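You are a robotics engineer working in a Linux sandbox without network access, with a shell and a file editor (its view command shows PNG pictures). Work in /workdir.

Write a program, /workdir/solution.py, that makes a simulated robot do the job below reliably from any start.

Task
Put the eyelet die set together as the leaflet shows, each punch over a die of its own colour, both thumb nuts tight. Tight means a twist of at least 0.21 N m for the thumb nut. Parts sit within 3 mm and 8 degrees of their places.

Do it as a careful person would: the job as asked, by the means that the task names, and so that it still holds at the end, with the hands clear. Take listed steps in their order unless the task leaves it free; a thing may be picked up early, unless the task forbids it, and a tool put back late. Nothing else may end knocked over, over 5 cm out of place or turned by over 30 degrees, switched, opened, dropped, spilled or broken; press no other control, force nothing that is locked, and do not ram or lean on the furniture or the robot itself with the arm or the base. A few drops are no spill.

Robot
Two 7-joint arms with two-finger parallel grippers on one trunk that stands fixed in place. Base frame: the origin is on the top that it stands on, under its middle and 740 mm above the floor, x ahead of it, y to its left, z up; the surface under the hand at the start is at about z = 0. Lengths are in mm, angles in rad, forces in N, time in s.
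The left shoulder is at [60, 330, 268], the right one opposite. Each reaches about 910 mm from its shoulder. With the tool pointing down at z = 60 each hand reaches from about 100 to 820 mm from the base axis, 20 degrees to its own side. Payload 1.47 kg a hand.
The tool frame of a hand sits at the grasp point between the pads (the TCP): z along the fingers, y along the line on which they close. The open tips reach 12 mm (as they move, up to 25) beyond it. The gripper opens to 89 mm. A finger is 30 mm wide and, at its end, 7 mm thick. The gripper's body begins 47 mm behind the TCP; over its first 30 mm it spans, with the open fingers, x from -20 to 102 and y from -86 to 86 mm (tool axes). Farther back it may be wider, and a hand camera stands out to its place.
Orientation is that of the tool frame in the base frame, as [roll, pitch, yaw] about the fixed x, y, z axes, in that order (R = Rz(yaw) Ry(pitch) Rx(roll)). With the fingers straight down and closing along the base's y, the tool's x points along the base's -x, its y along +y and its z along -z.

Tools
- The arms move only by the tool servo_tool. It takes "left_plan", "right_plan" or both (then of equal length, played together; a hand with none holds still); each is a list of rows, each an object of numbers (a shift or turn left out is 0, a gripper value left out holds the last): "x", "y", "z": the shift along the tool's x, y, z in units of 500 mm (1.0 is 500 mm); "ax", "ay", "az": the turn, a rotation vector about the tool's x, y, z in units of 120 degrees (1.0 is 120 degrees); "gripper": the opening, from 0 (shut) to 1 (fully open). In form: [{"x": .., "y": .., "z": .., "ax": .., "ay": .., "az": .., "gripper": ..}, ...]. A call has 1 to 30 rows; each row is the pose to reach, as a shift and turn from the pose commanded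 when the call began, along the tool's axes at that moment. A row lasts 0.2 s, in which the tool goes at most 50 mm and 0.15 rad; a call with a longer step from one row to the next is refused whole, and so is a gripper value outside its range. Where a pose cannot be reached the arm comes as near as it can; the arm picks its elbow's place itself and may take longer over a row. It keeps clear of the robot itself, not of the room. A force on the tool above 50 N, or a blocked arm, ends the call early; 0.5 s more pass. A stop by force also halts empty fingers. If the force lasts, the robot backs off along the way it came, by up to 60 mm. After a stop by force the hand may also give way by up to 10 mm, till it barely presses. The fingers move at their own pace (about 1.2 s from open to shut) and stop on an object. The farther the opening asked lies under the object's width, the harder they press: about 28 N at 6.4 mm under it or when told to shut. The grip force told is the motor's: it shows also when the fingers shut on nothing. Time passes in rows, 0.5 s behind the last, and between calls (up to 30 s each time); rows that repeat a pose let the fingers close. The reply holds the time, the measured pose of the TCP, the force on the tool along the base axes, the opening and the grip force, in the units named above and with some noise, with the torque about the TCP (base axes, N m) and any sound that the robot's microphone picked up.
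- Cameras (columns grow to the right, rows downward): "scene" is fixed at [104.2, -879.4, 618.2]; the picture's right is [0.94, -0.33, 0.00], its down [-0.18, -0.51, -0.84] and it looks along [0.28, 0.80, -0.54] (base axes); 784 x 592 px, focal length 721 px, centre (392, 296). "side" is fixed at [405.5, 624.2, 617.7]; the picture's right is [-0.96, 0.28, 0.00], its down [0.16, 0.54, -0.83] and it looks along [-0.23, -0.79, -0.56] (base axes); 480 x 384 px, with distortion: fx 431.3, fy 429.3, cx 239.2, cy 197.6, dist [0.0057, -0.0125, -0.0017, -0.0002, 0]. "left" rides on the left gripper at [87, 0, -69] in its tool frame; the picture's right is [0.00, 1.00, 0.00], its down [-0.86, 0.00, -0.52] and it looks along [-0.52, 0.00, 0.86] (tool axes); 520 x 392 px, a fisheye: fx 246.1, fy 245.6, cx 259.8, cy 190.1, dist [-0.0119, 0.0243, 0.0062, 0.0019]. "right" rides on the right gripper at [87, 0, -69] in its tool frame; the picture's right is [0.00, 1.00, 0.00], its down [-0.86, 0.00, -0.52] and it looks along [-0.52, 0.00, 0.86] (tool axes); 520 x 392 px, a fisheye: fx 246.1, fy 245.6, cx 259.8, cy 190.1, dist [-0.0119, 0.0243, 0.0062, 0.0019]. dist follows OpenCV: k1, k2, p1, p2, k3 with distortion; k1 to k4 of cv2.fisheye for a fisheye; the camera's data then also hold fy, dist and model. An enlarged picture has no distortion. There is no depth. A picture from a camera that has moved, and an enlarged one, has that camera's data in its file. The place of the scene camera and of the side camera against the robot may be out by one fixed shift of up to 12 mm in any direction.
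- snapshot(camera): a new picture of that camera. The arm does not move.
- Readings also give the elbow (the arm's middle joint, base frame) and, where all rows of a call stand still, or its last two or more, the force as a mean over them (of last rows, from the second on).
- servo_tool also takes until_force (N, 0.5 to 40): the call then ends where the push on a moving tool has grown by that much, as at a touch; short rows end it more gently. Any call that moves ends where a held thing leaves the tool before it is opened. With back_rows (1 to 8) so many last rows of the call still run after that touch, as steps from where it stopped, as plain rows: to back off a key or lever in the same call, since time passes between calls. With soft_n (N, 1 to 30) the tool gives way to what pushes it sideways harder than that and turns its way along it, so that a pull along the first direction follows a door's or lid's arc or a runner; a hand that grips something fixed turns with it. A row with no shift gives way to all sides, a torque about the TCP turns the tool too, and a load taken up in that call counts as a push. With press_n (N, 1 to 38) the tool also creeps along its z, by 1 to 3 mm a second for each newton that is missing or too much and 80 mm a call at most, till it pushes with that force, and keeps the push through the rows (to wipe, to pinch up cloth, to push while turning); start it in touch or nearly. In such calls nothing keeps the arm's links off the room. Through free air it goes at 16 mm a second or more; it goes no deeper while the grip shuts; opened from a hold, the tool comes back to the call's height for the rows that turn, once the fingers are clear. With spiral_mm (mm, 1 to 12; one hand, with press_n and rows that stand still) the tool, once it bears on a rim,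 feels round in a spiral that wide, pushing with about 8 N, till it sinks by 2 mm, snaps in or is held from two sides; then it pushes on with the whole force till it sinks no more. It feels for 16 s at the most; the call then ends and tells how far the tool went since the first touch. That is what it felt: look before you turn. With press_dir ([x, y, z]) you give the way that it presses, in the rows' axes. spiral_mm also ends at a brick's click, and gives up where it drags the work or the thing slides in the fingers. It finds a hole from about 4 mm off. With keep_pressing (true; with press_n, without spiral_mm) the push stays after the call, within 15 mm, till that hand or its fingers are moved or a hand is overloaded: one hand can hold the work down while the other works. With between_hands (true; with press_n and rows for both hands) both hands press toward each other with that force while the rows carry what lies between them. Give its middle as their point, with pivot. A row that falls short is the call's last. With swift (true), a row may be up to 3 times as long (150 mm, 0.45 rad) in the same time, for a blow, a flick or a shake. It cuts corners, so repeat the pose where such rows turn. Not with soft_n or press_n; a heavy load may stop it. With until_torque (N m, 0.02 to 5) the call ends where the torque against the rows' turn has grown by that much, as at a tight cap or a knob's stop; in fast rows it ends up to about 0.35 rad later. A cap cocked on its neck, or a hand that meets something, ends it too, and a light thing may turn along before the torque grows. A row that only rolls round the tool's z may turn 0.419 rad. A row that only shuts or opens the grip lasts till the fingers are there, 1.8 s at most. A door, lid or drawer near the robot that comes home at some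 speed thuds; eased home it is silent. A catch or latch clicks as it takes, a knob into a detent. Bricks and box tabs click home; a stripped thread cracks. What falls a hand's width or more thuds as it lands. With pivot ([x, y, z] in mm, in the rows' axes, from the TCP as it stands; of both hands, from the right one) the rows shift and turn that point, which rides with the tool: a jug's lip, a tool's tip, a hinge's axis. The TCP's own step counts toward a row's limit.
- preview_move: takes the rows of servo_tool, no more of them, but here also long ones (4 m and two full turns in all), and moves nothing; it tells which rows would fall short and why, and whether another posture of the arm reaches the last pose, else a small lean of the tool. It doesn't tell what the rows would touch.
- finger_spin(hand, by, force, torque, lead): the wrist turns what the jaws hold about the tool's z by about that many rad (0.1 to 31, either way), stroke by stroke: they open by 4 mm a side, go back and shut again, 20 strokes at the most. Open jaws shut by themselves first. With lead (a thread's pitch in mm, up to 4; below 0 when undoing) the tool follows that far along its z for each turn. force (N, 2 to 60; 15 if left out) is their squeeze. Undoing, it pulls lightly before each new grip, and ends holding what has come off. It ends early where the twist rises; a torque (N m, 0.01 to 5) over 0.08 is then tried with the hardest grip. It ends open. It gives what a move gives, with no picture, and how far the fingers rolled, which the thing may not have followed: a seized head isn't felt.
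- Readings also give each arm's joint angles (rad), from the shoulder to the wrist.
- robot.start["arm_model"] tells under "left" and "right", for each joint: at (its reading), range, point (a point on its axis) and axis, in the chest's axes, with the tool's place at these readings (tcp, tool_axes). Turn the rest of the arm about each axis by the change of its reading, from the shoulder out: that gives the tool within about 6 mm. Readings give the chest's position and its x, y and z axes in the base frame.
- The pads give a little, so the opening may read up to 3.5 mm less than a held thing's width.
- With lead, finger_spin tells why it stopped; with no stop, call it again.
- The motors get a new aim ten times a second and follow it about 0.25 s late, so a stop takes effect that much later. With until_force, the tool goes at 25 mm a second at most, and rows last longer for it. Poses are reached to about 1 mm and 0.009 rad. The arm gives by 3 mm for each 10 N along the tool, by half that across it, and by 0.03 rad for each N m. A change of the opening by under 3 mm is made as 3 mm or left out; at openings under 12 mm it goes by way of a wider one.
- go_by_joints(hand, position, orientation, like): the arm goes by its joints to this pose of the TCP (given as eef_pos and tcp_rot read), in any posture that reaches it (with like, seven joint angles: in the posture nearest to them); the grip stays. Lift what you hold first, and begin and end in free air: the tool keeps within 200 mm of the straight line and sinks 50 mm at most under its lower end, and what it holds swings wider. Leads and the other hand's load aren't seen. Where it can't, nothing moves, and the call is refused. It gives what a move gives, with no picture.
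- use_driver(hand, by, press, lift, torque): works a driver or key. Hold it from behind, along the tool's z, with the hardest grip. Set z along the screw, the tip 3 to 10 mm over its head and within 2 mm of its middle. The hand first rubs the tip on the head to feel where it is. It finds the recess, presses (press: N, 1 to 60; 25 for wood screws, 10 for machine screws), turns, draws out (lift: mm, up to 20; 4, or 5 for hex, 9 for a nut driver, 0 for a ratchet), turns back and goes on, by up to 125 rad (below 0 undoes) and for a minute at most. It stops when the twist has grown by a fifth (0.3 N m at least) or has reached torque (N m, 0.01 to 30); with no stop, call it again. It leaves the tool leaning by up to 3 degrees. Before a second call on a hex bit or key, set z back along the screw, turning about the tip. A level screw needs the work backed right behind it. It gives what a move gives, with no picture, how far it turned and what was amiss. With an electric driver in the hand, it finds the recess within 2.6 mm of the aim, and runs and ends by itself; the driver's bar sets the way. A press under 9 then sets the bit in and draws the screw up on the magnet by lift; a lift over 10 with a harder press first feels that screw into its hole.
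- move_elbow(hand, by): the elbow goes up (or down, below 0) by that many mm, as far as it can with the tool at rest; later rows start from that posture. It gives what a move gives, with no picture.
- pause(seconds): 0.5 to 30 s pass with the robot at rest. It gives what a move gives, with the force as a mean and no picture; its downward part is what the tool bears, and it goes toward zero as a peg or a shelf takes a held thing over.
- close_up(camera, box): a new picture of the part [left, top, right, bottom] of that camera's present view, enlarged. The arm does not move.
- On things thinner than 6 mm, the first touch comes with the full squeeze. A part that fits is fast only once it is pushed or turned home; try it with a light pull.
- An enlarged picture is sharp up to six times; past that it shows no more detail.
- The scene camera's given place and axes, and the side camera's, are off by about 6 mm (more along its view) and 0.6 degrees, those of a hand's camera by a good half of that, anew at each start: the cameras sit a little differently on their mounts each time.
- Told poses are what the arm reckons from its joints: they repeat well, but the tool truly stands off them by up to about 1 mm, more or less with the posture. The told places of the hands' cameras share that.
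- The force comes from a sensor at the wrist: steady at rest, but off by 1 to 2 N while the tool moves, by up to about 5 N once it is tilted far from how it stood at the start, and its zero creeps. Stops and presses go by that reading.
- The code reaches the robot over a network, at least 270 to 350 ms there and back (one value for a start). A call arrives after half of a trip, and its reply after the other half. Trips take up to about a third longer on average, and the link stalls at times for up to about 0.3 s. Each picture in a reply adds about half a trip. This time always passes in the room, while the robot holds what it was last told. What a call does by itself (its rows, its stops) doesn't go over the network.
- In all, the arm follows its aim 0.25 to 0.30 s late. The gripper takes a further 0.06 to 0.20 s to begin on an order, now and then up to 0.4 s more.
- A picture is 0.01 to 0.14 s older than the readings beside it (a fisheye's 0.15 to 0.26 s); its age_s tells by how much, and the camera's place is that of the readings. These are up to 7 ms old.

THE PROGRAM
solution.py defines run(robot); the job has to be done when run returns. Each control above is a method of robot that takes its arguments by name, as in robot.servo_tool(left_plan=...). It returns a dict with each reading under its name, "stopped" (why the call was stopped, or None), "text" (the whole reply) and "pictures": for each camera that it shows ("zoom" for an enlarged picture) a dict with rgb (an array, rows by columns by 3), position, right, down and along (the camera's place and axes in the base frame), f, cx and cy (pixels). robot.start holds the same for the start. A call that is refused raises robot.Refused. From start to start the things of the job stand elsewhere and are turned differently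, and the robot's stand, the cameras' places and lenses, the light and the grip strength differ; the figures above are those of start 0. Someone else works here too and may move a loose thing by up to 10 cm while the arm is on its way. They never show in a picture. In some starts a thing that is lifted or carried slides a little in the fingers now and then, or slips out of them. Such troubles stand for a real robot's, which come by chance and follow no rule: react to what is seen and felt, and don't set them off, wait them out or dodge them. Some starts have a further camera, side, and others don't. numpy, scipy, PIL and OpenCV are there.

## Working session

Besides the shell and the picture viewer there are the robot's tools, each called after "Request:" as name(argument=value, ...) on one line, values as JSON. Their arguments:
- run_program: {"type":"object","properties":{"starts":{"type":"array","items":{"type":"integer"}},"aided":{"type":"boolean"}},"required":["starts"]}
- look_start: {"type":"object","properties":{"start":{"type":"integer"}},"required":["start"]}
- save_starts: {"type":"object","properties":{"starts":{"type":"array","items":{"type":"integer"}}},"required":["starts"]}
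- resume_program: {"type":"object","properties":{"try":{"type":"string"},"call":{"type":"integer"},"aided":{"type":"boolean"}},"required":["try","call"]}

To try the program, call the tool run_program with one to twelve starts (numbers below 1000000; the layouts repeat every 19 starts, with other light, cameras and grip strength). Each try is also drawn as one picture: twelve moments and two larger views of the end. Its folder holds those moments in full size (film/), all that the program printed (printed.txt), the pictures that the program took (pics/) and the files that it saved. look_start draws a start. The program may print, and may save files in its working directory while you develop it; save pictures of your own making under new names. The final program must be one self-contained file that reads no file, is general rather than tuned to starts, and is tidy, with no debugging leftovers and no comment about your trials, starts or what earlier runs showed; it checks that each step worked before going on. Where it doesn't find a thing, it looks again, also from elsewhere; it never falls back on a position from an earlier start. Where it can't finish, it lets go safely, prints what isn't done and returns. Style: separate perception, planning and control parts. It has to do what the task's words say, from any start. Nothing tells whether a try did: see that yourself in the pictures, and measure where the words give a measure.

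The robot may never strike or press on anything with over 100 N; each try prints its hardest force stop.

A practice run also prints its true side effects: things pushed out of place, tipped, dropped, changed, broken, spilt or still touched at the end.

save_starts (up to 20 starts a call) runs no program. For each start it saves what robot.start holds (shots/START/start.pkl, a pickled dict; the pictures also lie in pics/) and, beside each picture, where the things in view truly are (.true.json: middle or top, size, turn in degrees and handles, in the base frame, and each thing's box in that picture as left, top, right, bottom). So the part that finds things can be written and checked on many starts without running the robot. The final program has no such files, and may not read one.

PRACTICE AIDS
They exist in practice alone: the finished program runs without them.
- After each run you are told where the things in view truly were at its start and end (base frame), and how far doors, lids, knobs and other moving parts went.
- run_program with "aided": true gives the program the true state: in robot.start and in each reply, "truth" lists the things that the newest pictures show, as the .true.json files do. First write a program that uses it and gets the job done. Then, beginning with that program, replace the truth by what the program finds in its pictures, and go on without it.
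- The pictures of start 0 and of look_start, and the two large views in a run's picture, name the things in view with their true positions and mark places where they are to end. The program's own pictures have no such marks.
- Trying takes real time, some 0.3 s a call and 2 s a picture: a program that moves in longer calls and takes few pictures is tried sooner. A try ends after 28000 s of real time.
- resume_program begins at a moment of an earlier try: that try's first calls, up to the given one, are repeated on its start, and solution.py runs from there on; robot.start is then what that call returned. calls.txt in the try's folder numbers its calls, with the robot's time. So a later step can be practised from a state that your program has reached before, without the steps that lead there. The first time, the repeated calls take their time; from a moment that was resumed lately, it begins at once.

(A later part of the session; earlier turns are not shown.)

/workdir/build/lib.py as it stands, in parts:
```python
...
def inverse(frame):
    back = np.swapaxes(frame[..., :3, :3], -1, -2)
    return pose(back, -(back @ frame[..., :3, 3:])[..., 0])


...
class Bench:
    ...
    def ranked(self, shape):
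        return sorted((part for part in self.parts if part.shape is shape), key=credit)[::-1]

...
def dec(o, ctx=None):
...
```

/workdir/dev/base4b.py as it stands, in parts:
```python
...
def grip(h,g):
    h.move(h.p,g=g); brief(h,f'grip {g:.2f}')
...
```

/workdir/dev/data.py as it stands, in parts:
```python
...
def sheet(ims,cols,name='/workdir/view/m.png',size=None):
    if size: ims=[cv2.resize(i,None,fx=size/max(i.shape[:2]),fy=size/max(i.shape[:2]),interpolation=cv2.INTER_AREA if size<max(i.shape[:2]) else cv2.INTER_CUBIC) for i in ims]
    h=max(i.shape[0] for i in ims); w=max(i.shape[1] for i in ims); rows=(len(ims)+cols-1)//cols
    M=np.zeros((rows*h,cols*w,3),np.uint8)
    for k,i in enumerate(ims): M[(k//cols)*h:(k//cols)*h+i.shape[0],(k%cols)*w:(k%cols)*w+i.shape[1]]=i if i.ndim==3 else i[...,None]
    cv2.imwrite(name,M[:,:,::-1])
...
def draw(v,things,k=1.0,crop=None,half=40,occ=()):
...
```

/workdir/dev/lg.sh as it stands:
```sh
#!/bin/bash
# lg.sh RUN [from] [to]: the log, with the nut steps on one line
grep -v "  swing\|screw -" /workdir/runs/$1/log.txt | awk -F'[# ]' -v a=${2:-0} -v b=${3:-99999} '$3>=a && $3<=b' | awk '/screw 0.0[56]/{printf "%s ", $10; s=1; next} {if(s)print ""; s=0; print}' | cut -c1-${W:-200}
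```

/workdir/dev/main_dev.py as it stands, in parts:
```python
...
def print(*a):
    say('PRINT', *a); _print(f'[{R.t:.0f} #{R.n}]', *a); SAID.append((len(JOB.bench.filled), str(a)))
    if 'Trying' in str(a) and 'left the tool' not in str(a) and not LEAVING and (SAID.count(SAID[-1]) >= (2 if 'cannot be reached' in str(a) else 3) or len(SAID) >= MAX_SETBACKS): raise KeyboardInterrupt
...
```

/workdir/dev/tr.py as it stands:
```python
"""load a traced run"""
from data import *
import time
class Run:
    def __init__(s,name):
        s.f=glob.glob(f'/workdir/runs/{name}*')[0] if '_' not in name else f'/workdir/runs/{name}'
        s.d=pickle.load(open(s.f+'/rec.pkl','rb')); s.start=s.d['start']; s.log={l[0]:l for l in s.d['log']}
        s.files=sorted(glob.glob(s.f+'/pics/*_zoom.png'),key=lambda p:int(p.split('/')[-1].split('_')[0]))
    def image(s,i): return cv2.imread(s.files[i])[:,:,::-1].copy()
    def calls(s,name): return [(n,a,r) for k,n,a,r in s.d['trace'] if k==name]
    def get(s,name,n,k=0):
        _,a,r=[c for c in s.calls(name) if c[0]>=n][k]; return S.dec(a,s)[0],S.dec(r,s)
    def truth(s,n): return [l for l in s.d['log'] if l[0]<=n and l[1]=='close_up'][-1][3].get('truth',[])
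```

```bash
cd /workdir && W=230 dev/lg.sh 036_start41 150 290 | grep -v "plan_move.*NONE" | head -60; echo ...; W=200 dev/lg.sh 036_start49 505 600 | head -50
```

```text
[342 #154 p60]   fit_in_hand hook die[  91.8 -119.3   11.7] tilt0.7 m0.74 t0.98 e86 | d[-0.19 -0.27  0.74] tilt0 moved[-0.48 -0.03  0.22] rot0.3 
[350 #157 p61]   fit_in_hand hook die[ 290.3 -228.6  144.1] tilt0.2 m0.77 t1.00 e91 | d[0.34 1.42 0.08] tilt1 moved[-0.14 -0.01  0.19] rot0.3 
[350 #158 p62]   fit_die_set die shoe[ 291.8 -215.1   60.6] tilt0.1 m0.81 t0.89 e513 | d[0.8  0.94 0.6 ] tilt0 dyaw0.43 moved[0.7  0.22 0.35] 
[358 #161 p63]   fit_in_hand hook die[ 290.2 -228.1   40.4] tilt0.3 m0.74 t1.00 e87 | d[-0.77  1.86  0.37] tilt1 moved[-0.16  0.03  0.08] rot0.1 
[358 #162 p64]   fit_die_set die shoe[ 290.7 -215.2   60.2] tilt0.1 m0.89 t0.84 e334 | d[-0.25  0.76  0.24] tilt0 dyaw0.43 moved[-0.96 -0.09 -0.01] 
[363 #164 p64]    stop: stopped in row 5 (left hand): the force on the tool changed by as much as was asked; the c [ 294.2 -234.8   51.2] F [-0.6, 1.6, 0.3] M [-0.09, -0.01, 0.0] gap 20.0 []
[367 #167 p64]   insert drop 4.0 at[-0.85  0.04  4.17] F[ 0.1  0.5 -0.2] 
[376 #173 p66]   fit_die_set die shoe[ 290.9 -215.6   61.3] tilt0.1 m0.67 t0.92 e807 | d[-0.06  0.39  1.34] tilt0 dyaw0.41 moved[ 0.31 -0.47  1.09] 
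[376 #173 p66]   fit_at_seat hook die[ 289.9 -228.6   23.1] tilt0.9 m0.70 t1.00 e144 | d[-0.09  0.41  2.09] tilt0 at[-0.13  0.32 -0.  ] 
[376 #173 p66] FILL hook die 39
[376 #173 p66]   plan_move right c20 lean30 held[11.5   0.   35.55] w20.0 g5 p3 way2 gap+14 (5s)
[410 #181 p69]   inspect hook die[ 171.1 -293.6   12. ] tilt0.0 m0.71 t1.00 e252 | d[ 1.05 -0.61  1.  ] tilt0 (2s)
[410 #181 p69]   plan_move right c20 lean30 held[11.5   0.   35.55] w20.0 g5 p3 way2 gap+14 (5s)
[432 #187 p71]   fit_in_hand hook die[ 169.1 -293.    11.6] tilt0.6 m0.75 t1.00 e79 | d[-0.92 -0.05  0.58] tilt1 moved[-2.2  -0.1   0.96] rot0.5 
[436 #188 p71] PRINT Trying again: held like this, the hook die cannot go to its seat
[437 #190 p72]   fit_in_hand hook die[ 168.7 -293.8  144.2] tilt0.7 m0.80 t1.00 e88 | d[-1.33  0.2   0.17] tilt1 moved[-0.07 -0.08  0.06] rot0.3 
[448 #192 p72]    stop: stopped in row 24 (right hand): the force on the tool changed by as much as was asked; the [ 396.8 -120.    51. ] F [-0.4, -0.9, 0.7] M [0.07, -0.06, -0.04] gap 20.0 []
[452 #194 p72] FILL hook die 39
[457 #198 p74]   fit_die_set die shoe[ 292.5 -215.6   60.2] tilt0.2 m0.69 t0.83 e851 | d[1.48 0.38 0.23] tilt0 dyaw0.28 moved[ 1.61  0.   -0.02] 
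[457 #198 p74]   fit_at_seat hook die[ 294.1 -254.6   22.3] tilt1.0 m0.13 t0.00 e-98 | d[  4.1  -25.57   1.34] tilt0 at[-0.03  0.15  0.36] 
[457 #198 p74]   plan_move right c13 lean-0 held[ 3.5   0.   35.99] w20.0 g2 p0 way2 gap+14 
[457 #198 p74]   plan_move left c13 lean-0 held[ 3.5   0.   35.99] w20.0 g2 p1 way2 gap+14 
[470 #204 p77]   inspect None (3s)
[470 #204 p77] PRINT Trying again: there is no hook die to be seen where one was expected
[470 #204 p77] look_around [ 390. -112.   12.]
[482 #212 p81] look_around [ 292.28 -254.68   22.  ]
[516 #220 p85] FILL hook die 39
[516 #220 p85] SURVEY
[591 #253 p99]   elbow [-0.44 -0.78 -1.07  2.29 -0.25  1.79 -1.47] -> [-1.31 -0.33 -0.41  2.3   0.05  1.73 -1.96] tool moved [ 1.1 -0.2  0.5] t: 591.0
[600 #258 p101]   elbow [-0.08 -1.06  0.67  2.45  0.34  1.9  -2.09] -> [ 0.7  -0.76  0.2   2.48  0.07  1.76 -1.55] tool moved [0.8 0.6 0.2] t: 599.7
left_eef_pos: [161.4, 185.7, 280.6]
...
[1225 #506 p175]   fit_in_hand eyelet punch[350.4 -24.3 107.2] tilt0.3 m0.99 t0.60 e41 | d[-0.61 -0.28 -6.77] tilt2 moved[-0.12  0.01  0.1 ] rot0.1 
[1225 #507 p176]   fit_die_set die shoe[338.1 -29.8  59.9] tilt0.3 m0.74 t0.43 e236 | d[-0.9  -0.76 -0.13] tilt0 dyaw-0.48 moved[ 0.23  0.58 -0.38] 
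[1232 #509 p176]   insert drop 8.0 at[ 0.   -0.6   8.06] F[-0.6 -0.9  0.4] 
[1240 #515 p178]   fit_die_set die shoe[338.5 -30.   60.5] tilt0.3 m0.70 t0.55 e943 | d[-0.54 -1.    0.49] tilt0 dyaw-0.48 moved[ 0.27 -0.25  0.24] 
[1240 #515 p178]   fit_at_seat eyelet punch[350.5 -24.7  67.9] tilt0.4 m0.76 t0.60 e71 | d[ 0.45 -0.75 -0.1 ] tilt0 at[ 0.05  0.12 -0.37] 
[1240 #515 p178] FILL hook punch 13
[1240 #515 p178]   plan_move right NONE 
[1240 #515 p178]   plan_move left NONE 
[1240 #515 p178]   plan_move right c35 lean-180 held[  0.   -38.    31.17] w12 g20 p14 way4 gap+14 REST[ 320.21 -128.      4.65] tilt82 (3s)
[1240 #515 p178]   plan_move left c13 lean105 held[40.21  0.   11.86] w18.0 g8 p3 way2 gap+14 REST[ 320.21 -128.      4.65] tilt82 (2s)
[1258 #521 p181]   inspect hook punch[216.4 271.    7.7] tilt82.0 m0.72 t0.99 e229 | d[0.38 0.04 0.71] tilt83 (2s)
[1258 #521 p181]   plan_move left NONE 
[1258 #521 p181]   plan_move left c26 lean-180 held[ 5.   38.   31.17] w12 g22 p4 way2 gap+14 REST[ 320.21 -128.      4.65] tilt82 (2s)
[1275 #527 p183]   fit_in_hand hook punch[215.2 270.7   7.2] tilt82.0 m0.79 t1.00 e72 | d[ 0.22 -0.26 -0.85] tilt83 moved[-0.38  0.01 -0.15] rot0.7 
[1279 #529 p184]   fit_in_hand hook punch[214.7 270.9 138.7] tilt82.1 m0.76 t1.00 e71 | d[-0.31 -0.06 -1.25] tilt83 moved[-0.61  0.04  1.05] rot0.1 
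[1284 #530 p184]    stop: stopped in row 15 (left hand): the held thing left the tool; the commanded pose is now the [285.9  82.1 187.8] F [0.1, -0.5, 0.0] M [0.08, 0.01, 0.03] gap 0.0 []
[1284 #530 p184] PRINT Trying again: stopped in row 15 (left hand): the held thing left the tool; the commanded pose is now the measured one
[1286 #531 p184] look_around [285.8  82.1 187.6]
[1295 #539 p188] FILL hook punch 13
[1295 #539 p188]   plan_move right NONE 
[1295 #539 p188]   plan_move left NONE 
[1295 #539 p188]   plan_move right c24 lean40 held[24.43  0.   49.11] w18.0 g3 p14 way4 gap+14 (2s)
[1295 #539 p188]   plan_move left c10 lean30 held[19.    0.   49.91] w18.0 g2 p2 way2 gap+14 
[1319 #545 p191]   inspect hook punch[191.2 289.2  22. ] tilt0.0 m0.73 t0.90 e182 | d[ 0.23 -0.75  0.  ] tilt0 
[1319 #545 p191]   plan_move left c10 lean30 held[19.    0.   49.91] w18.0 g2 p2 way2 gap+14 
[1335 #551 p193]   fit_in_hand hook punch[191.7 289.1  22.1] tilt0.8 m0.75 t0.88 e77 | d[0.73 0.07 0.12] tilt1 moved[-0.24 -0.19  0.91] rot0.9 
[1344 #554 p194]   fit_in_hand hook punch[326.2 -30.2 153.9] tilt0.3 m0.75 t0.98 e82 | d[-0.77 -0.21 -0.12] tilt1 moved[-0.16  0.05  0.24] rot0.0 
[1344 #555 p195]   fit_die_set die shoe[338.3 -29.7  59.7] tilt0.1 m0.54 t0.24 e248 | d[-0.65 -0.73 -0.29] tilt0 dyaw-0.13 moved[-0.15  0.23 -0.54] 
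[1350 #558 p196]   fit_in_hand hook punch[325.8 -30.2 107.8] tilt0.3 m0.73 t0.98 e78 | d[-0.15 -0.23 -0.23] tilt1 moved[-0.15  0.06  0.12] rot0.0 
[1350 #559 p197]   fit_die_set die shoe[338.4 -29.2  59.6] tilt0.2 m0.50 t0.25 e173 | d[-0.56 -0.2  -0.35] tilt0 dyaw-0.54 moved[ 0.01  0.58 -0.6 ] 
[1357 #561 p197]   insert drop 13.0 at[-0.14  0.11 12.71] F[-0.2 -0.6 -0.1] 
[1365 #567 p199]   fit_die_set die shoe[338.3 -30.   59.8] tilt0.3 m0.67 t0.26 e886 | d[-0.69 -1.   -0.16] tilt0 dyaw-0.67 moved[-0.05 -0.67 -0.41] (2s)
[1365 #567 p199]   fit_at_seat hook punch[325.  -30.   67.3] tilt1.5 m0.77 t1.00 e80 | d[ 0.04 -0.02 -0.74] tilt0 at[-0.57 -0.41 -0.32] 
[1365 #567 p199] FILL hook punch 39
[1365 #567 p199]   plan_move right NONE 
[1365 #567 p199]   plan_move left NONE 
[1365 #567 p199]   plan_move right NONE (9s)
[1365 #567 p199]   plan_move left NONE (9s)
[1365 #567 p199]   plan_move right NONE (9s)
[1365 #567 p199]   plan_move left NONE (9s)
[1404 #573 p202]   inspect hook punch[353.   46.    7.7] tilt82.0 m0.70 t0.99 e207 | d[-0.05 -0.02 -0.29] tilt82 (6s)
[1404 #573 p202]   plan_move left NONE 
[1404 #573 p202]   plan_move left NONE (10s)
[1404 #573 p202]   plan_move left NONE (10s)
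[1404 #573 p202]   plan_drag None 
[1404 #573 p202] PRINT Trying again: the hook punch cannot be reached where it lies
[1404 #573 p202] FILL hook punch 39
[1404 #573 p202]   plan_move right NONE 
[1404 #573 p202]   plan_move left NONE 
[1404 #573 p202]   plan_move right NONE (10s)
```

```bash
cd /workdir && W=150 dev/lg.sh 036_start41 220 700 | grep -v "plan_move.*NONE\|elbow" | cut -c1-260 | head -40; grep "take_stock" runs/036_start41/log.txt | cut -c1-600; cd dev; cat > t_a.py <<'E'
from tr import *
R=Run('036_start41')
(B,V,*_),r=R.get('update',200,0)[0],None
ims=[]
for v in V: ims.append(draw(v,[],k=400,crop=np.array([390,-113,20.]),half=60))
R2=Run('036_start49')
(B,V,*_)=R2.get('update',570,0)[0]
for v in V: ims.append(draw(v,[],k=400,crop=np.array([353,46,20.]),half=85))
sheet(ims,3)
print([t for t in R.truth(204) if t['name']=='hook die'])
E
python3 t_a.py
```

```text
[516 #220 p85] FILL hook die 39
[516 #220 p85] SURVEY
left_eef_pos: [46.9, 565.2, 248.7]
[709 #330 p133]   find_die_set die shoe[ 291.7 -216.3   60.2] tilt0.0 m0.00 t0.00 e0 | d[ 0.75 -0.31  0.25] tilt0 dyaw0.27 (14s)
[709 #330 p133]   take_stock 2 leaflets ['tool board', 'heel board', 'plate rack'] punch holder:4907 striker plate:3251 edge fence:1737 thumb nut:1167
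[709 #330 p133] FILL hook die 39
[709 #330 p133] SURVEY
[904 #438 p181]   find_die_set die shoe[ 291.9 -216.3   60.2] tilt0.0 m0.00 t0.00 e0 | d[ 0.87 -0.3   0.25] tilt0 dyaw0.26 (15s)
[904 #438 p181]   take_stock 2 leaflets ['tool board', 'heel board', 'plate rack'] punch holder:4851 striker plate:3487 edge fence:2067 thumb nut:1152
[904 #438 p181] FILL hook die 39
[904 #438 p181] SURVEY
[1102 #550 p229]   find_die_set die shoe[ 292.  -216.1   60.2] tilt0.0 m0.00 t0.00 e0 | d[ 0.98 -0.07  0.25] tilt0 dyaw0.32 (15s)
[1102 #550 p229]   take_stock 2 leaflets ['tool board', 'heel board', 'plate rack'] punch holder:4797 striker plate:3570 edge fence:2200 thumb nut:116
[1102 #550 p229] FILL hook die 39
[1102 #550 p229] SURVEY
[1294 #658 p277]   find_die_set die shoe[ 291.9 -216.2   60.2] tilt0.0 m0.00 t0.00 e0 | d[ 0.93 -0.19  0.25] tilt0 dyaw0.42 (15s)
[1294 #658 p277]   take_stock 2 leaflets ['tool board', 'heel board', 'plate rack'] punch holder:4907 striker plate:3605 edge fence:1680 thumb nut:121
[1294 #658 p277] FILL hook die 39
[1294 #658 p277] SURVEY
[1294 #658 p277] FILL hook die 39
[1294 #658 p277] SURVEY
[1294 #658 p277] FILL hook die 39
[1294 #658 p277] SURVEY
[1294 #658 p277] FILL hook die 39
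[1294 #658 p277] SURVEY
[1294 #658 p277] FILL hook die 39
[1294 #658 p277] SURVEY
[1294 #658 p277] FILL hook die 39
[1294 #658 p277] SURVEY
[1294 #658 p277] FILL hook die 39
[1294 #658 p277] SURVEY
[1294 #658 p277] FILL hook die 39
[1294 #658 p277] SURVEY
[1294 #658 p277] FILL hook die 39
[1294 #658 p277] SURVEY
[1294 #658 p277] FILL hook die 39
[1294 #658 p277] SURVEY
[1294 #658 p277] FILL hook die 39
[1294 #658 p277] SURVEY
[1294 #658 p277] FILL hook die 39
[153 #85 p33]   take_stock 2 leaflets ['tool board', 'heel board', 'plate rack'] punch holder:2664 striker plate:1599 edge fence:1010 thumb nut:606 thumb nut:537 spring:483 hook die:477 collar:428 spring:405 hook punch:285 eyelet die:230 eyelet die:218 collar:214 eyelet punch:199 hook die:194 hook punch:171 eyelet punch:147 collar:108 thumb nut:79 thumb nut:74 thumb nut:69 thumb nut:60 collar:52 thumb nut:40 collar:31 thumb nut:23 eyelet punch:22 thumb nut:16 (91s)
[709 #330 p133]   take_stock 2 leaflets ['tool board', 'heel board', 'plate rack'] punch holder:4907 striker plate:3251 edge fence:1737 thumb nut:1167 spring:1128 collar:1041 spring:744 collar:644 hook punch:605 eyelet punch:520 thumb nut:472 eyelet punch:382 hook punch:291 thumb nut:44 (159s)
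[904 #438 p181]   take_stock 2 leaflets ['tool board', 'heel board', 'plate rack'] punch holder:4851 striker plate:3487 edge fence:2067 thumb nut:1152 spring:1025 collar:1026 spring:739 collar:641 hook punch:636 eyelet punch:530 thumb nut:414 hook punch:375 eyelet punch:304 collar:35 collar:16 (155s)
[1102 #550 p229]   take_stock 2 leaflets ['tool board', 'heel board', 'plate rack'] punch holder:4797 striker plate:3570 edge fence:2200 thumb nut:1166 spring:1051 collar:955 hook punch:618 spring:614 collar:607 eyelet punch:448 hook punch:412 hook punch:391 eyelet punch:347 collar:29 collar:20 eyelet punch:15 (154s)
[1294 #658 p277]   take_stock 2 leaflets ['tool board', 'heel board', 'plate rack'] punch holder:4907 striker plate:3605 edge fence:1680 thumb nut:1210 collar:1015 spring:942 spring:866 collar:689 hook punch:621 eyelet punch:480 thumb nut:467 hook punch:382 eyelet punch:333 collar:93 collar:28 eyelet punch:18 eyelet punch:15 (153s)
[{'name': 'hook die', 'centre': [390.0, -113.0, 26.0], 'size': [20.0, 20.0, 22.0], 'yaw': -66.0, 'tilt': 0, 'foot_top_z': [15.0, 37.0]}, {'name': 'hook die', 'centre': [290.0, -229.0, 21.0], 'size': [20.0, 20.0, 22.0], 'yaw': 69.0, 'tilt': 0, 'foot_top_z': [10.0, 32.0]}]
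```

View /workdir/view/m.png

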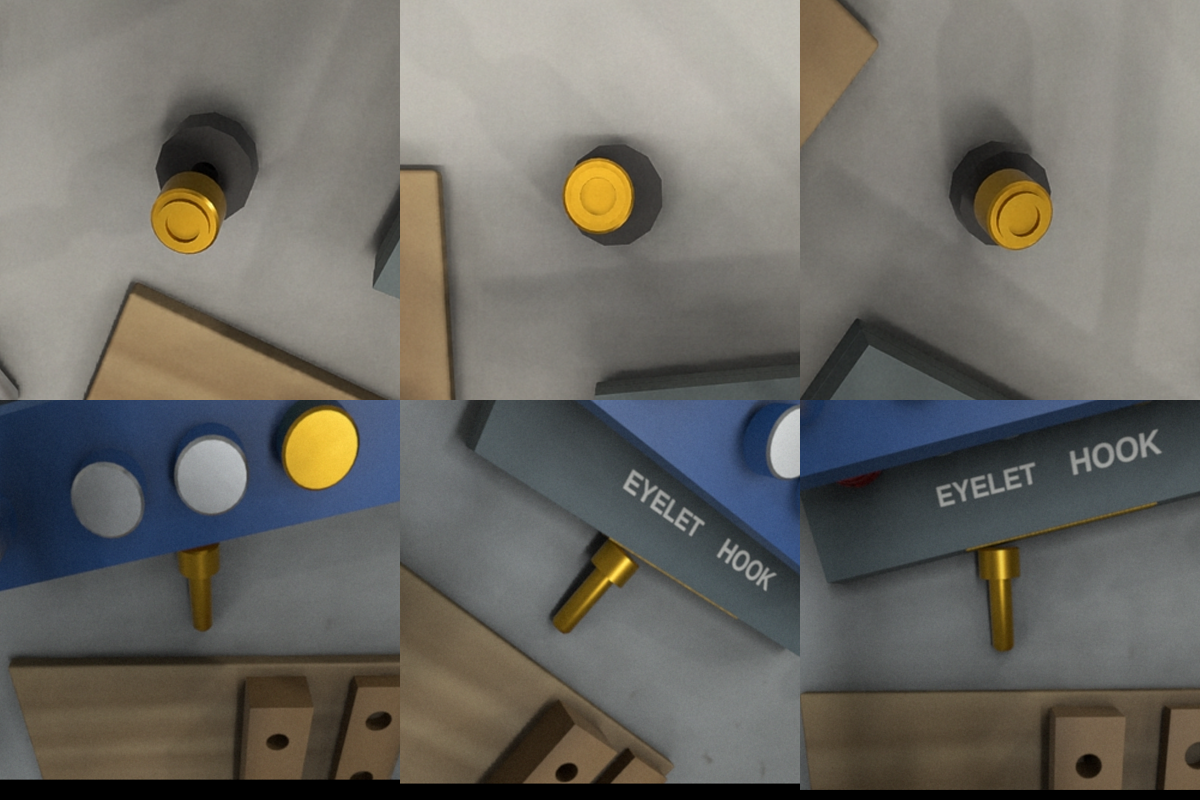

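```bash
cd /workdir/dev; cat > t_a.py <<'E'
from tr import *
R=Run('036_start41')
for p in R.d['points'][:9]:
    B=S.dec(p[2],R)['bench']
    print(p[0],[(tuple(np.round(x.centre).astype(int).tolist()),round(x.match,2),round(x.evidence)) for x in B.ranked(S.NUT)[:4]])
for n,a,r in R.calls('update')[:6]:
    a=S.dec(a,R)[0]; print(n,a[2:],len(a[1]))
a,r=R.get('plan_move',181,0); arm,arms,part,seat,B,stops=a; print(r.grip.held, r.grip.cost)
a,r=R.get('fit_in_hand',187,0); print(S.inverse(a[1].tool)@r.pose)
E
python3 t_a.py
```

```text
0 []
85 [((171, -248, 7), np.float64(0.8), 606), ((391, -118, 7), np.float64(0.76), 537), ((179, 10, 16), np.float64(0.37), 74), ((335, -258, 36), np.float64(0.32), 79)]
113 [((171, -248, 7), np.float64(0.8), 606), ((179, 10, 16), np.float64(0.37), 74), ((335, -258, 36), np.float64(0.32), 79), ((327, -163, 37), np.float64(0.33), 40)]
141 [((171, -248, 7), np.float64(0.8), 606), ((179, 10, 16), np.float64(0.37), 74), ((335, -258, 36), np.float64(0.32), 79), ((327, -163, 37), np.float64(0.33), 40)]
173 [((171, -248, 7), np.float64(0.8), 606), ((179, 10, 16), np.float64(0.37), 74), ((335, -258, 36), np.float64(0.32), 79), ((327, -163, 37), np.float64(0.33), 40)]
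188 [((172, -248, 7), np.float64(0.73), 262), ((179, 10, 16), np.float64(0.37), 74), ((335, -258, 36), np.float64(0.32), 79), ((327, -163, 37), np.float64(0.33), 40)]
204 [((172, -248, 7), np.float64(0.73), 262), ((179, 10, 16), np.float64(0.37), 74), ((335, -258, 36), np.float64(0.32), 79), ((327, -163, 37), np.float64(0.33), 40)]
330 [((171, -248, 7), np.float64(0.8), 1167), ((391, -118, 7), np.float64(0.59), 472), ((555, 269, 19), np.float64(0.28), 44)]
438 [((171, -248, 7), np.float64(0.79), 1152), ((391, -118, 7), np.float64(0.58), 414)]
91 (array([ 397.19, -167.62,   13.  ]), 50, 0.5) 3
119 (array([120.01, 115.17,  13.  ]), 50, 0.5) 3
148 (array([  94.53, -119.92,   12.  ]), 50, 0.5) 3
181 (array([ 170.15, -293.92,   12.  ]), 50, 0.5) 3
204 (array([ 390., -112.,   12.]), 50, 0.5) 3
212 (array([ 390., -112.,   10.]), 170, 1.0) 4
[[ 0.87  0.   -0.5  11.5 ]
 [ 0.   -1.   -0.    0.  ]
 [-0.5   0.   -0.87 35.55]
 [ 0.    0.    0.    1.  ]] 5.199935678924258
[[ 0.86  0.   -0.5   9.34]
 [ 0.   -1.   -0.01  0.  ]
 [-0.5   0.01 -0.86 36.49]
 [ 0.    0.    0.    1.  ]]
```

```bash
cd /workdir; sed -n 1,150p src/20_shapes.py; cat dev/t_drop.py; grep -n "def lies_within" -B6 -A4 src/10_geometry.py
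```

```text
# ======================================================================================
# Models
# ======================================================================================

def rim(radius, z, x=0.0, y=0.0):
    """A level circle as rows of a point and the short piece of edge that it stands for."""
    count = int(np.clip(4 * radius, 12, 48))
    spokes = radius * direction(np.pi / 2, circle_angles(count))
    return np.hstack([spokes + [x, y, z], np.cross(Z, spokes) * 2 * np.pi / count])


def line(start, end, spacing):
    start, end = np.asarray(start, float), np.asarray(end, float)
    count = max(2, int(norm(end - start) / spacing))
    piece = (end - start) / count
    return np.hstack([start + np.outer(np.arange(count) + 0.5, piece), np.tile(piece, (count, 1))])


def top_edges(solid, spacing=4.0):
    corners = apply(solid.frame, solid.half * [[-1, -1, 1], [1, -1, 1], [1, 1, 1], [-1, 1, 1]])
    return np.vstack([line(a, b, spacing) for a, b in zip(corners, np.roll(corners, 1, 0))])


def lower_edges(solid, eye, spacing=4.0):
    """The lower edges of those sides of a box that are turned to the eye."""
    corners = apply(solid.frame, solid.half * [[-1, -1, -1], [1, -1, -1], [1, 1, -1], [-1, 1, -1]])
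    return [line(a, b, spacing) for a, b in zip(corners, np.roll(corners, 1, 0))
            if unit(np.cross(Z, b - a)) @ (eye - a) > 0.15 * abs(eye[2] - a[2])]


def hidden(solids, eye, points, margin):
    result = np.zeros(len(points), bool)
    for solid in solids:
        result |= solid.hides(eye, points, margin)
    return result


@dataclass(eq=False)
class Shape:
    """A kind of thing: the solids that fill it, its edges, and points that show its colour.

    Mantles are upright cones (x, y, radius, z, radius, z) and slabs are boxes; which of their
    edges show depends on the view.  Holes are (x, y, radius, z of the floor).  Round parts have a profile of (radius, z) corners.
    A part is gripped across its grip width, somewhere within the heights of its grip span.
    """

    name: str
    colour: str
    solids: list
    edges: np.ndarray
    core: np.ndarray
    mantles: list = field(default_factory=list)
    slabs: list = field(default_factory=list)
    holes: list = field(default_factory=list)
    profile: np.ndarray = None
    grip_width: float = 0.0
    grip_span: tuple = (0.0, 0.0)

    def hull(self):
        return np.vstack([solid.corners() for solid in self.solids])

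    def skin(self):
        """Points all over a part."""
        if not self.is_round:
            spans = zip(self.hull.min(0), self.hull.max(0), (17, 3, 2))
            return grid(*(np.linspace(*span) for span in spans))
        rings = np.vstack([np.linspace(a, b, int(abs(b[1] - a[1]) / 7) + 2)
                           for a, b in zip(self.profile, self.profile[1:])])
        return np.vstack([radius * direction(np.pi / 2, circle_angles(2 * int(radius / 2 + 2)))
                          + z * Z for radius, z in np.unique(rings, axis=0)])

    def height(self):
        return self.hull[:, 2].max()

    @property
    def middle(self):
        return Z * self.height / 2

    def reach(self):
        return norm(self.hull - self.middle).max()

    @property
    def is_round(self):
        return self.profile is not None

    @property
    def has_equal_ends(self):
        return self.is_round and len(self.profile) == 2

    def outline(self, eye):
        """The edges that an eye at this place in the shape's frame can see."""
        edges = [self.edges] + [edge for slab in self.slabs for edge in lower_edges(slab, eye)]
        for x, y, low_radius, low, high_radius, high in self.mantles:
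            away = eye[:2] - [x, y]
            radius = low_radius + (high_radius - low_radius) * (eye[2] - low) / (high - low)
            if abs(radius) < norm(away):
                spread = np.arccos(radius / norm(away)) * np.array([-1, 1])
                for side in direction(np.pi / 2, np.arctan2(away[1], away[0]) + spread):
                    edges.append(line([x, y, low] + low_radius * side,
                                      [x, y, high] + high_radius * side,
                                      1.5 if self.is_round else 5.0))
        edges = np.vstack(edges)
        return edges[~hidden(self.solids, eye, edges[:, :3], -0.45)]


@dataclass(eq=False)
class Thing:
    """A shape at a pose, with the share of its edges and of its colour that pictures showed.

    The evidence sums up, in mm of edge, what spoke for it less what spoke against it.
    """

    shape: Shape
    pose: np.ndarray
    match: float = 0.0
    tint: float = 0.0
    evidence: float = 0.0

    @property
    def centre(self):
        return apply(self.pose, self.shape.middle)

    @property
    def solids(self):
        return [solid.moved(self.pose) for solid in self.shape.solids]


def solids_of(things):
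    return [solid for thing in things for solid in thing.solids]


def turned(name, colour, profile, rims, grip_span, bore=0.0):
    """A round part from the (radius, z) corners of its outside and its visible (radius, z) rims."""
    profile = np.array(profile, float)
    sides = [(a, b) for a, b in zip(profile, profile[1:]) if b[1] > a[1]]
    solids = [cylinder((a[0] + b[0]) / 2, (a[1], b[1])) for a, b in sides]
    edges = np.vstack([rim(*circle) for circle in rims])
    core = np.vstack([rim((min(a[0], b[0]) + (bore or 0.2 * a[0])) / 2, z)[::3, :3] for a, b in sides
                      if b[1] - a[1] > 8 for z in np.arange(a[1] + 3, b[1] - 1, 5)])
    mantles = [(0, 0, *a, *b) for a, b in sides if b[1] - a[1] > 3]
    return Shape(name, colour, solids, edges, core, mantles, profile=profile,
                 grip_width=2 * profile[:, 0].max(), grip_span=grip_span)


def sleeve(name, colour, radius, bore, height):
    return turned(name, colour, [(radius, 0), (radius, height)],
from t_plan import *
def stage(n,k):
    B,arms=bench_for(n)
    for seat in S.SEATS[:k]:
        P=B.candidates(seat)
        if P: B.forget(P[0])
        B.filled+=(seat,)
    return B,arms
def case(n,seed):
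    rng=np.random.default_rng(seed*100+n)
    k=rng.choice([0,1,2,3,5,6,8,9,10,11,13,14,15,16]); seat=S.SEATS[k]; B,arms=stage(n,k)
    old=B.candidates(seat)[0]; B.forget(old); shape=seat.shape; relief=S.Relief(B.standing)
    while True:
        f=rng.choice([0,0,rng.uniform()]); p=old.centre*(1-f)+f*B.shoe[:3,3]+rng.normal(0,45,3)
        tl=rng.choice([0,90,90,180] if shape.height<30 else [90]*5+[180]) if shape.height>16 else rng.choice([0,0,0,90])
        T=S.frame_along(S.direction(np.radians(tl),rng.uniform(0,6.3)),[.3,.2,1]); T=S.shift(*(p-S.apply(T,shape.middle)))@T
        t=S.Thing(shape,T,.8,1,200); t.pose=relief.settle(t); pts=S.apply(t.pose,shape.skin)
        if abs(tilt(t)-tl)<25 and t.centre[2]<45 and t.centre[0]>30 and min(s.distance(pts).min() for s in B.obstacles())>-1 and np.ptp(relief.under(pts))<(1 if rng.uniform()<.8 else 12): break
    B.parts.append(t); return B,arms,seat,t
if __name__=='__main__':
  for n in map(int,sys.argv[1:]):
    for seed in range(6):
        B,arms,seat,t=case(n,seed); J=S.Job.__new__(S.Job); J.bench=B; J.worker=types.SimpleNamespace(arms=arms,arm=arms[0]); t0=time.time()
        p,a,m=J.choose([t],seat,arms) or (t,None,None); dt=time.time()-t0
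        if m is None or dt>15: print(f"{n}/{seed} {seat.shape.name} at{t.centre} tilt{tilt(t):.0f}: {(a.side[0]+' '+desc(m)) if m else 'NONE'} {dt:.0f}s")
151-
152-
153-def square_around(point, half_width):
154-    return [(middle - half_width, middle + half_width) for middle in point[:2]]
155-
156-
157:def lies_within(point, area):
158-    return all(low <= value <= high for value, (low, high) in zip(point, area))
159-
160-
161-def levelled(frame):
```

```bash
cd /workdir; W=210 dev/lg.sh 036_start43 172 200 | grep -v plan_move; echo; W=210 dev/lg.sh 036_start43 490 580 | grep -v plan_move; echo; W=210 dev/lg.sh 036_start45 356 430 | grep -v plan_move; echo;  W=210 dev/lg.sh 036_start45 755 830 | grep -v plan_move
```

```text
[379 #177 p71]   fit_in_hand hook die[485.2 -85.3  12.1] tilt2.4 m0.62 t1.00 e68 | d[ 0.16 -0.25  1.14] tilt0 moved[0.16 0.13 0.28] rot2.3 
[387 #180 p72]   fit_in_hand hook die[ 190.3 -134.5  142.5] tilt0.8 m0.68 t1.00 e77 | d[0.26 0.48 0.48] tilt3 moved[-0.36  0.05  0.34] rot0.6 
[387 #181 p73]   fit_die_set die shoe[ 151.  -132.1   59.9] tilt0.0 m0.52 t0.89 e310 | d[-0.01 -0.05 -0.15] tilt0 dyaw0.08 moved[ 0.18  0.29 -0.4 ] 
[395 #184 p74]   fit_in_hand hook die[ 191.1 -134.8   39.5] tilt0.5 m0.67 t1.00 e75 | d[1.14 0.19 0.55] tilt2 moved[-0.29  0.03  0.27] rot0.4 
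[395 #185 p75]   fit_die_set die shoe[ 151.5 -132.3   60.1] tilt0.0 m0.68 t0.78 e334 | d[ 0.45 -0.29  0.11] tilt0 dyaw0.23 moved[ 0.37 -0.25 -0.14] 
[400 #187 p75]   insert drop 4.0 at[-0.31 -0.36  3.84] F[-0.2 -0.3 -0.6] 
[411 #193 p77]   fit_die_set die shoe[ 151.3 -132.5   61. ] tilt0.0 m0.60 t0.82 e635 | d[ 0.27 -0.49  0.95] tilt0 dyaw0.18 moved[-0.19 -0.19  0.7 ] 
[411 #193 p77]   fit_at_seat hook die[ 190.3 -135.2   25.7] tilt0.1 m0.56 t1.00 e111 | d[ 0.34 -0.25  4.65] tilt0 at[ 0.12 -0.35  2.98] 
[411 #193 p77] PRINT Trying again: the hook die is not down in its seat
[411 #193 p77] FILL hook die 39
[421 #199 p80]   inspect hook die[ 190.5 -135.3   21.8] tilt3.0 m0.64 t1.00 e183 | d[ 0.54 -0.27  0.75] tilt0 (3s)
[421 #199 p80] FILL edge fence 0

[1084 #491 p183]    stop: stopped in row 11 (right hand): the force on the tool changed by as much as was asked; the [ 155.1 -134.6  126.9] F [-0.4, -0.3, -4.9] M [0.12, -0.02, -0.06] gap 42.0 []
[1089 #494 p183]    stop: stopped in row 7 (right hand): the force on the tool changed by as much as was asked; the  [ 154.2 -134.6  118.2] F [-0.2, -1.0, -3.5] M [0.11, 0.06, -0.02] gap 42.0 []
[1092 #497 p183]    stop: stopped in row 3 (right hand): the force on the tool changed by as much as was asked; the  [ 155.2 -133.9  120.2] F [-3.5, -3.4, -2.4] M [0.02, 0.04, -0.28] gap 42.0 []
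[1096 #500 p183]    stop: stopped in row 2 (right hand): the force on the tool changed by as much as was asked; the  [ 155.9 -134.5  122.7] F [-0.2, -0.6, -4.9] M [0.11, 0.0, -0.04] gap 42.0 []
[1100 #503 p183]    stop: stopped in row 3 (right hand): the force on the tool changed by as much as was asked; the  [ 156.1 -134.6  123.3] F [-4.0, -1.7, -4.9] M [0.11, 0.18, -0.05] gap 42.0 []
[1105 #507 p183]    stop: stopped in row 2 (right hand): the force on the tool changed by as much as was asked; the  [ 156.9 -134.9  125.8] F [-0.5, 0.0, -5.4] M [0.2, -0.1, -0.14] gap 42.0 []
[1108 #510 p183]    stop: stopped in row 3 (right hand): the force on the tool changed by as much as was asked; the  [ 157.3 -134.6  125.8] F [-3.7, -1.0, -4.1] M [0.18, 0.0, -0.01] gap 42.0 []
[1112 #513 p183]    stop: stopped in row 3 (right hand): the force on the tool changed by as much as was asked; the  [ 159.  -134.5  128.1] F [-0.3, -0.9, -4.8] M [0.14, -0.06, -0.03] gap 42.0 []
[1116 #516 p183]    stop: stopped in row 2 (right hand): the force on the tool changed by as much as was asked; the  [ 159.8 -134.3  131.8] F [-2.9, -0.8, -3.9] M [0.12, -0.01, -0.03] gap 42.0 []
[1120 #519 p183]    stop: stopped in row 4 (right hand): the force on the tool changed by as much as was asked; the  [ 160.  -134.7  131.8] F [-3.6, -1.2, -4.3] M [0.12, 0.07, -0.05] gap 42.0 []
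[1124 #522 p183]    stop: stopped in row 6 (right hand): the force on the tool changed by as much as was asked; the  [ 159.4 -134.8  126.2] F [-0.7, -1.0, -5.1] M [0.14, -0.02, -0.02] gap 42.0 []
[1125 #523 p183] PRINT Trying again: the striker plate does not go in
[1128 #526 p184]   fit_in_hand striker plate[ 156.1 -134.7  131.5] tilt0.2 m0.82 t1.00 e344 | d[ 0.15  0.3  -0.54] tilt0 dyaw179.93 moved[-0.33  0.17  6.1 ] rot0.2 
[1146 #531 p184] FILL striker plate 0
[1152 #535 p186]   fit_die_set die shoe[ 154.8 -131.9   59.1] tilt0.2 m0.75 t0.83 e994 | d[-0.15  0.09 -0.9 ] tilt0 dyaw0.13 moved[ 3.03 -0.32 -1.15] (2s)
[1152 #535 p186]   fit_at_seat striker plate[ 154.8 -134.4  124.2] tilt1.3 m0.13 t0.28 e-445 | d[ -12.24 -198.42  120.2 ] tilt0 dyaw89.93 at[-0.21  0.15 31.35] 
[1165 #541 p189]   inspect striker plate[166.6  64.7   3.7] tilt0.1 m0.83 t0.00 e1487 | d[-0.38  0.66 -0.34] tilt0 dyaw179.78 (2s)
[1181 #547 p191]   fit_in_hand striker plate[166.5  64.6   3.6] tilt0.1 m0.85 t1.00 e362 | d[ 0.46  0.55 -0.38] tilt0 dyaw179.78 moved[-1.15 -0.01 -0.1 ] rot0.2 
[1188 #550 p192]   fit_in_hand striker plate[ 151.9 -133.2  134.9] tilt0.2 m0.82 t1.00 e347 | d[-0.06  0.76 -0.15] tilt0 dyaw-179.77 moved[ 0.13  0.   -0.42] rot0.1 
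[1190 #552 p193]   fit_die_set die shoe[ 155.1 -132.1   60. ] tilt0.1 m0.74 t0.00 e368 | d[ 0.06 -0.1   0.04] tilt0 dyaw0.10 moved[ 3.25 -0.62 -0.21] 
[1195 #556 p194]   fit_in_hand striker plate[ 155.5 -134.9  131.8] tilt0.2 m0.81 t1.00 e345 | d[-0.48  0.15  0.75] tilt0 dyaw-179.78 moved[ 0.2   0.01 -0.11] rot0.1 
[1197 #558 p195]   fit_die_set die shoe[ 155.1 -131.8   60.1] tilt0.1 m0.72 t0.00 e295 | d[0.1  0.17 0.11] tilt0 dyaw0.16 moved[ 0.04  0.3  -0.14] 
[1205 #561 p195]   insert drop 0.3 at[-0.4   0.25  0.5 ] F[ 0.4 -0.6 -5. ] 
[1214 #567 p197]   fit_die_set die shoe[ 154.9 -131.1   61.6] tilt0.0 m0.69 t0.92 e960 | d[-0.11  0.9   1.56] tilt0 dyaw0.17 moved[-0.17  0.67  1.31] (2s)
[1214 #567 p197]   fit_at_seat striker plate[ 154.9 -133.5   94.3] tilt1.6 m0.85 t1.00 e910 | d[-0.06  0.51  0.31] tilt0 dyaw179.99 at[ 0.03  0.23 -1.  ] 
[1214 #567 p197] look_around [ 151.81 -133.93   94.  ]
[1228 #576 p201] FILL collar -75

[783 #357 p128]    stop: stopped in row 3 (right hand): the force on the tool changed by as much as was asked; the  [ 344.9 -112.9  106.3] F [-0.8, 0.4, -2.5] M [0.05, 0.03, -0.02] gap 42.0 []
[789 #362 p128]    stop: stopped in row 4 (right hand): the force on the tool changed by as much as was asked; the  [ 344.8 -113.   106.3] F [-0.8, 2.6, -3.1] M [0.07, 0.04, -0.03] gap 42.0 []
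[795 #368 p128]    stop: stopped in row 3 (right hand): the force on the tool changed by as much as was asked; the  [ 344.9 -113.2  110. ] F [0.0, 0.8, -3.3] M [0.04, 0.08, -0.02] gap 42.0 []
[803 #374 p128]    stop: stopped in row 3 (right hand): the force on the tool changed by as much as was asked; the  [ 345.2 -113.3  113.1] F [-2.4, 3.0, -4.1] M [0.08, 0.08, -0.06] gap 42.0 []
[806 #377 p128]    stop: stopped in row 2 (right hand): the force on the tool changed by as much as was asked; the  [ 345.9 -114.8  117. ] F [-0.1, 0.5, -3.2] M [0.0, 0.1, -0.01] gap 42.0 []
[814 #383 p128]    stop: stopped in row 4 (right hand): the force on the tool changed by as much as was asked; the  [ 345.9 -115.2  118.2] F [-0.8, 2.8, -3.9] M [0.06, 0.02, -0.03] gap 42.0 []
[817 #386 p128]    stop: stopped in row 3 (right hand): the force on the tool changed by as much as was asked; the  [ 346.6 -116.   121.5] F [0.0, 0.3, -3.1] M [0.05, 0.03, -0.02] gap 42.0 []
[821 #389 p128]    stop: stopped in row 4 (right hand): the force on the tool changed by as much as was asked; the  [ 346.6 -116.1  121.2] F [-0.4, 3.0, -3.1] M [0.06, 0.07, -0.03] gap 42.0 []
[822 #390 p128] PRINT Trying again: the punch holder does not go in
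[829 #396 p129]   fit_in_hand punch holder[ 347.7 -121.2  140.4] tilt0.5 m0.89 t1.00 e393 | d[0.69 0.82 0.4 ] tilt1 dyaw0.25 moved[ 0.08 -0.03  0.11] rot0.2 
[848 #401 p129] FILL punch holder 0
[854 #405 p131]   fit_die_set die shoe[ 348.9 -119.    60.1] tilt0.0 m0.76 t0.81 e863 | d[0.91 0.03 0.1 ] tilt0 dyaw-0.14 moved[ 1.33 -2.9  -0.15] 
[854 #405 p131]   fit_at_seat punch holder[ 347.1 -118.7   71.4] tilt0.6 m0.19 t0.00 e-477 | d[ 197.06 -166.72   64.4 ] tilt0 dyaw-175.16 at[-0.47  0.64  0.56] 
[868 #412 p134]   inspect punch holder[150.6  48.4   7. ] tilt0.1 m0.89 t0.00 e1652 | d[0.6  0.37 0.01] tilt0 dyaw-0.09 
[884 #418 p136]   fit_in_hand punch holder[151.3  48.6   7.4] tilt0.1 m0.87 t1.00 e414 | d[0.32 0.6  0.37] tilt0 dyaw-0.01 moved[-0.08  0.21  0.06] rot0.2 
[894 #422 p137]   fit_in_hand punch holder[ 345.9 -116.2  138.7] tilt0.3 m0.81 t1.00 e384 | d[-0.09 -0.21 -0.28] tilt0 dyaw0.29 moved[-0.17  0.03  0.14] rot0.2 
[896 #424 p138]   fit_die_set die shoe[ 348.3 -119.4   60.5] tilt0.1 m0.65 t0.64 e452 | d[ 0.27 -0.38  0.54] tilt0 dyaw-0.39 moved[ 0.61 -3.22  0.29] 
[901 #428 p139]   fit_in_hand punch holder[ 345.2 -119.6  135.2] tilt0.3 m0.83 t1.00 e389 | d[ 0.25 -0.55 -0.84] tilt0 dyaw-0.10 moved[ 0.01 -0.04  0.06] rot0.0 
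[903 #430 p140]   fit_die_set die shoe[ 349.  -119.4   60.7] tilt0.2 m0.65 t0.63 e460 | d[ 0.98 -0.42  0.67] tilt0 dyaw-0.38 moved[0.83 0.06 0.43] 

[1654 #756 p262]    stop: stopped in row 6 (left hand): the force on the tool changed by as much as was asked; the c [340.1 -44.3 142.6] F [-0.2, 0.3, -0.1] M [-0.03, 0.01, 0.01] gap 28.7 []
[1658 #759 p262]    stop: stopped in row 3 (left hand): the force on the tool changed by as much as was asked; the c [339.5 -45.  142.8] F [-0.3, 1.1, -0.3] M [0.0, -0.02, 0.01] gap 28.7 []
[1662 #762 p262]    stop: stopped in row 4 (left hand): the force on the tool changed by as much as was asked; the c [339.6 -44.1 142.9] F [0.1, -0.1, 0.2] M [-0.04, -0.01, 0.01] gap 28.7 []
[1666 #765 p262]    stop: stopped in row 3 (left hand): the force on the tool changed by as much as was asked; the c [340.3 -44.2 142.9] F [-0.9, 0.9, -0.5] M [-0.04, 0.02, 0.01] gap 28.7 []
[1670 #768 p262]    stop: stopped in row 4 (left hand): the force on the tool changed by as much as was asked; the c [339.3 -44.3 142.9] F [0.8, 0.4, 0.1] M [-0.02, 0.0, 0.01] gap 28.7 []
[1674 #771 p262]    stop: stopped in row 3 (left hand): the force on the tool changed by as much as was asked; the c [339.7 -45.  142.9] F [0.4, 1.7, 0.0] M [-0.03, 0.0, 0.01] gap 28.7 []
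[1680 #777 p262]    stop: stopped in row 3 (left hand): the force on the tool changed by as much as was asked; the c [339.7 -45.1 142.9] F [-0.3, 1.3, -0.2] M [-0.04, -0.01, 0.02] gap 28.7 []
[1688 #783 p262]    stop: stopped in row 3 (left hand): the force on the tool changed by as much as was asked; the c [339.6 -45.3 143. ] F [-0.4, 1.2, -0.2] M [-0.04, -0.01, 0.01] gap 28.7 []
[1695 #789 p262]    stop: stopped in row 3 (left hand): the force on the tool changed by as much as was asked; the c [339.6 -45.7 143.9] F [-0.1, 1.1, -1.0] M [-0.03, 0.0, 0.0] gap 28.7 []
[1700 #793 p262]    stop: stopped in row 3 (left hand): the force on the tool changed by as much as was asked; the c [339.  -49.2 148. ] F [-0.4, 0.7, 0.8] M [-0.03, 0.03, 0.01] gap 28.7 []
[1704 #796 p262]    stop: stopped in row 4 (left hand): the force on the tool changed by as much as was asked; the c [340.3 -42.1 148.1] F [-0.1, 0.4, 0.2] M [-0.01, 0.0, 0.01] gap 28.7 []
[1706 #797 p262] PRINT Trying again: the thumb nut does not go in
[1708 #800 p263]   fit_in_hand thumb nut[339.8 -41.8 139.2] tilt0.4 m0.66 t0.94 e70 moved[ 0.21 -0.01  0.57] rot0.2 
[1723 #805 p263] FILL thumb nut -75
[1729 #809 p265]   fit_die_set die shoe[ 348.6 -119.3   60.4] tilt0.3 m0.82 t0.47 e1197 | d[ 0.65 -0.35  0.43] tilt0 dyaw-0.14 moved[ 0.29 -0.04  0.18] (2s)
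[1729 #809 p265]   fit_at_seat thumb nut[340.1 -44.5 121.3] tilt0.8 m0.23 t0.33 e-50 at[-0.24  0.07 -0.96] 
[1743 #815 p268]   inspect thumb nut[229.6 -47.4   7.5] tilt0.0 m0.80 t1.00 e287 
[1757 #821 p270]   fit_in_hand thumb nut[228.7 -47.2   6.8] tilt0.4 m0.79 t0.99 e72 moved[-0.56  0.13  0.67] rot0.3 
[1766 #824 p271]   fit_in_hand thumb nut[339.2 -44.4 139.3] tilt0.1 m0.67 t0.95 e72 moved[0.05 0.01 0.01] rot0.1 
[1766 #825 p272]   fit_die_set die shoe[ 348.8 -119.7   59.5] tilt0.3 m0.74 t0.51 e393 | d[ 0.78 -0.7  -0.54] tilt0 dyaw-0.17 moved[ 0.46 -0.3  -0.79] 
[1771 #828 p273]   fit_in_hand thumb nut[340.4 -45.7 135.9] tilt0.5 m0.65 t0.92 e68 moved[ 0.03  0.   -0.02] rot0.0 
[1771 #829 p274]   fit_die_set die shoe[ 349.  -119.9   59.6] tilt0.3 m0.76 t0.56 e414 | d[ 0.99 -0.86 -0.37] tilt0 dyaw0.02 moved[ 0.18 -0.2  -0.62] 
```

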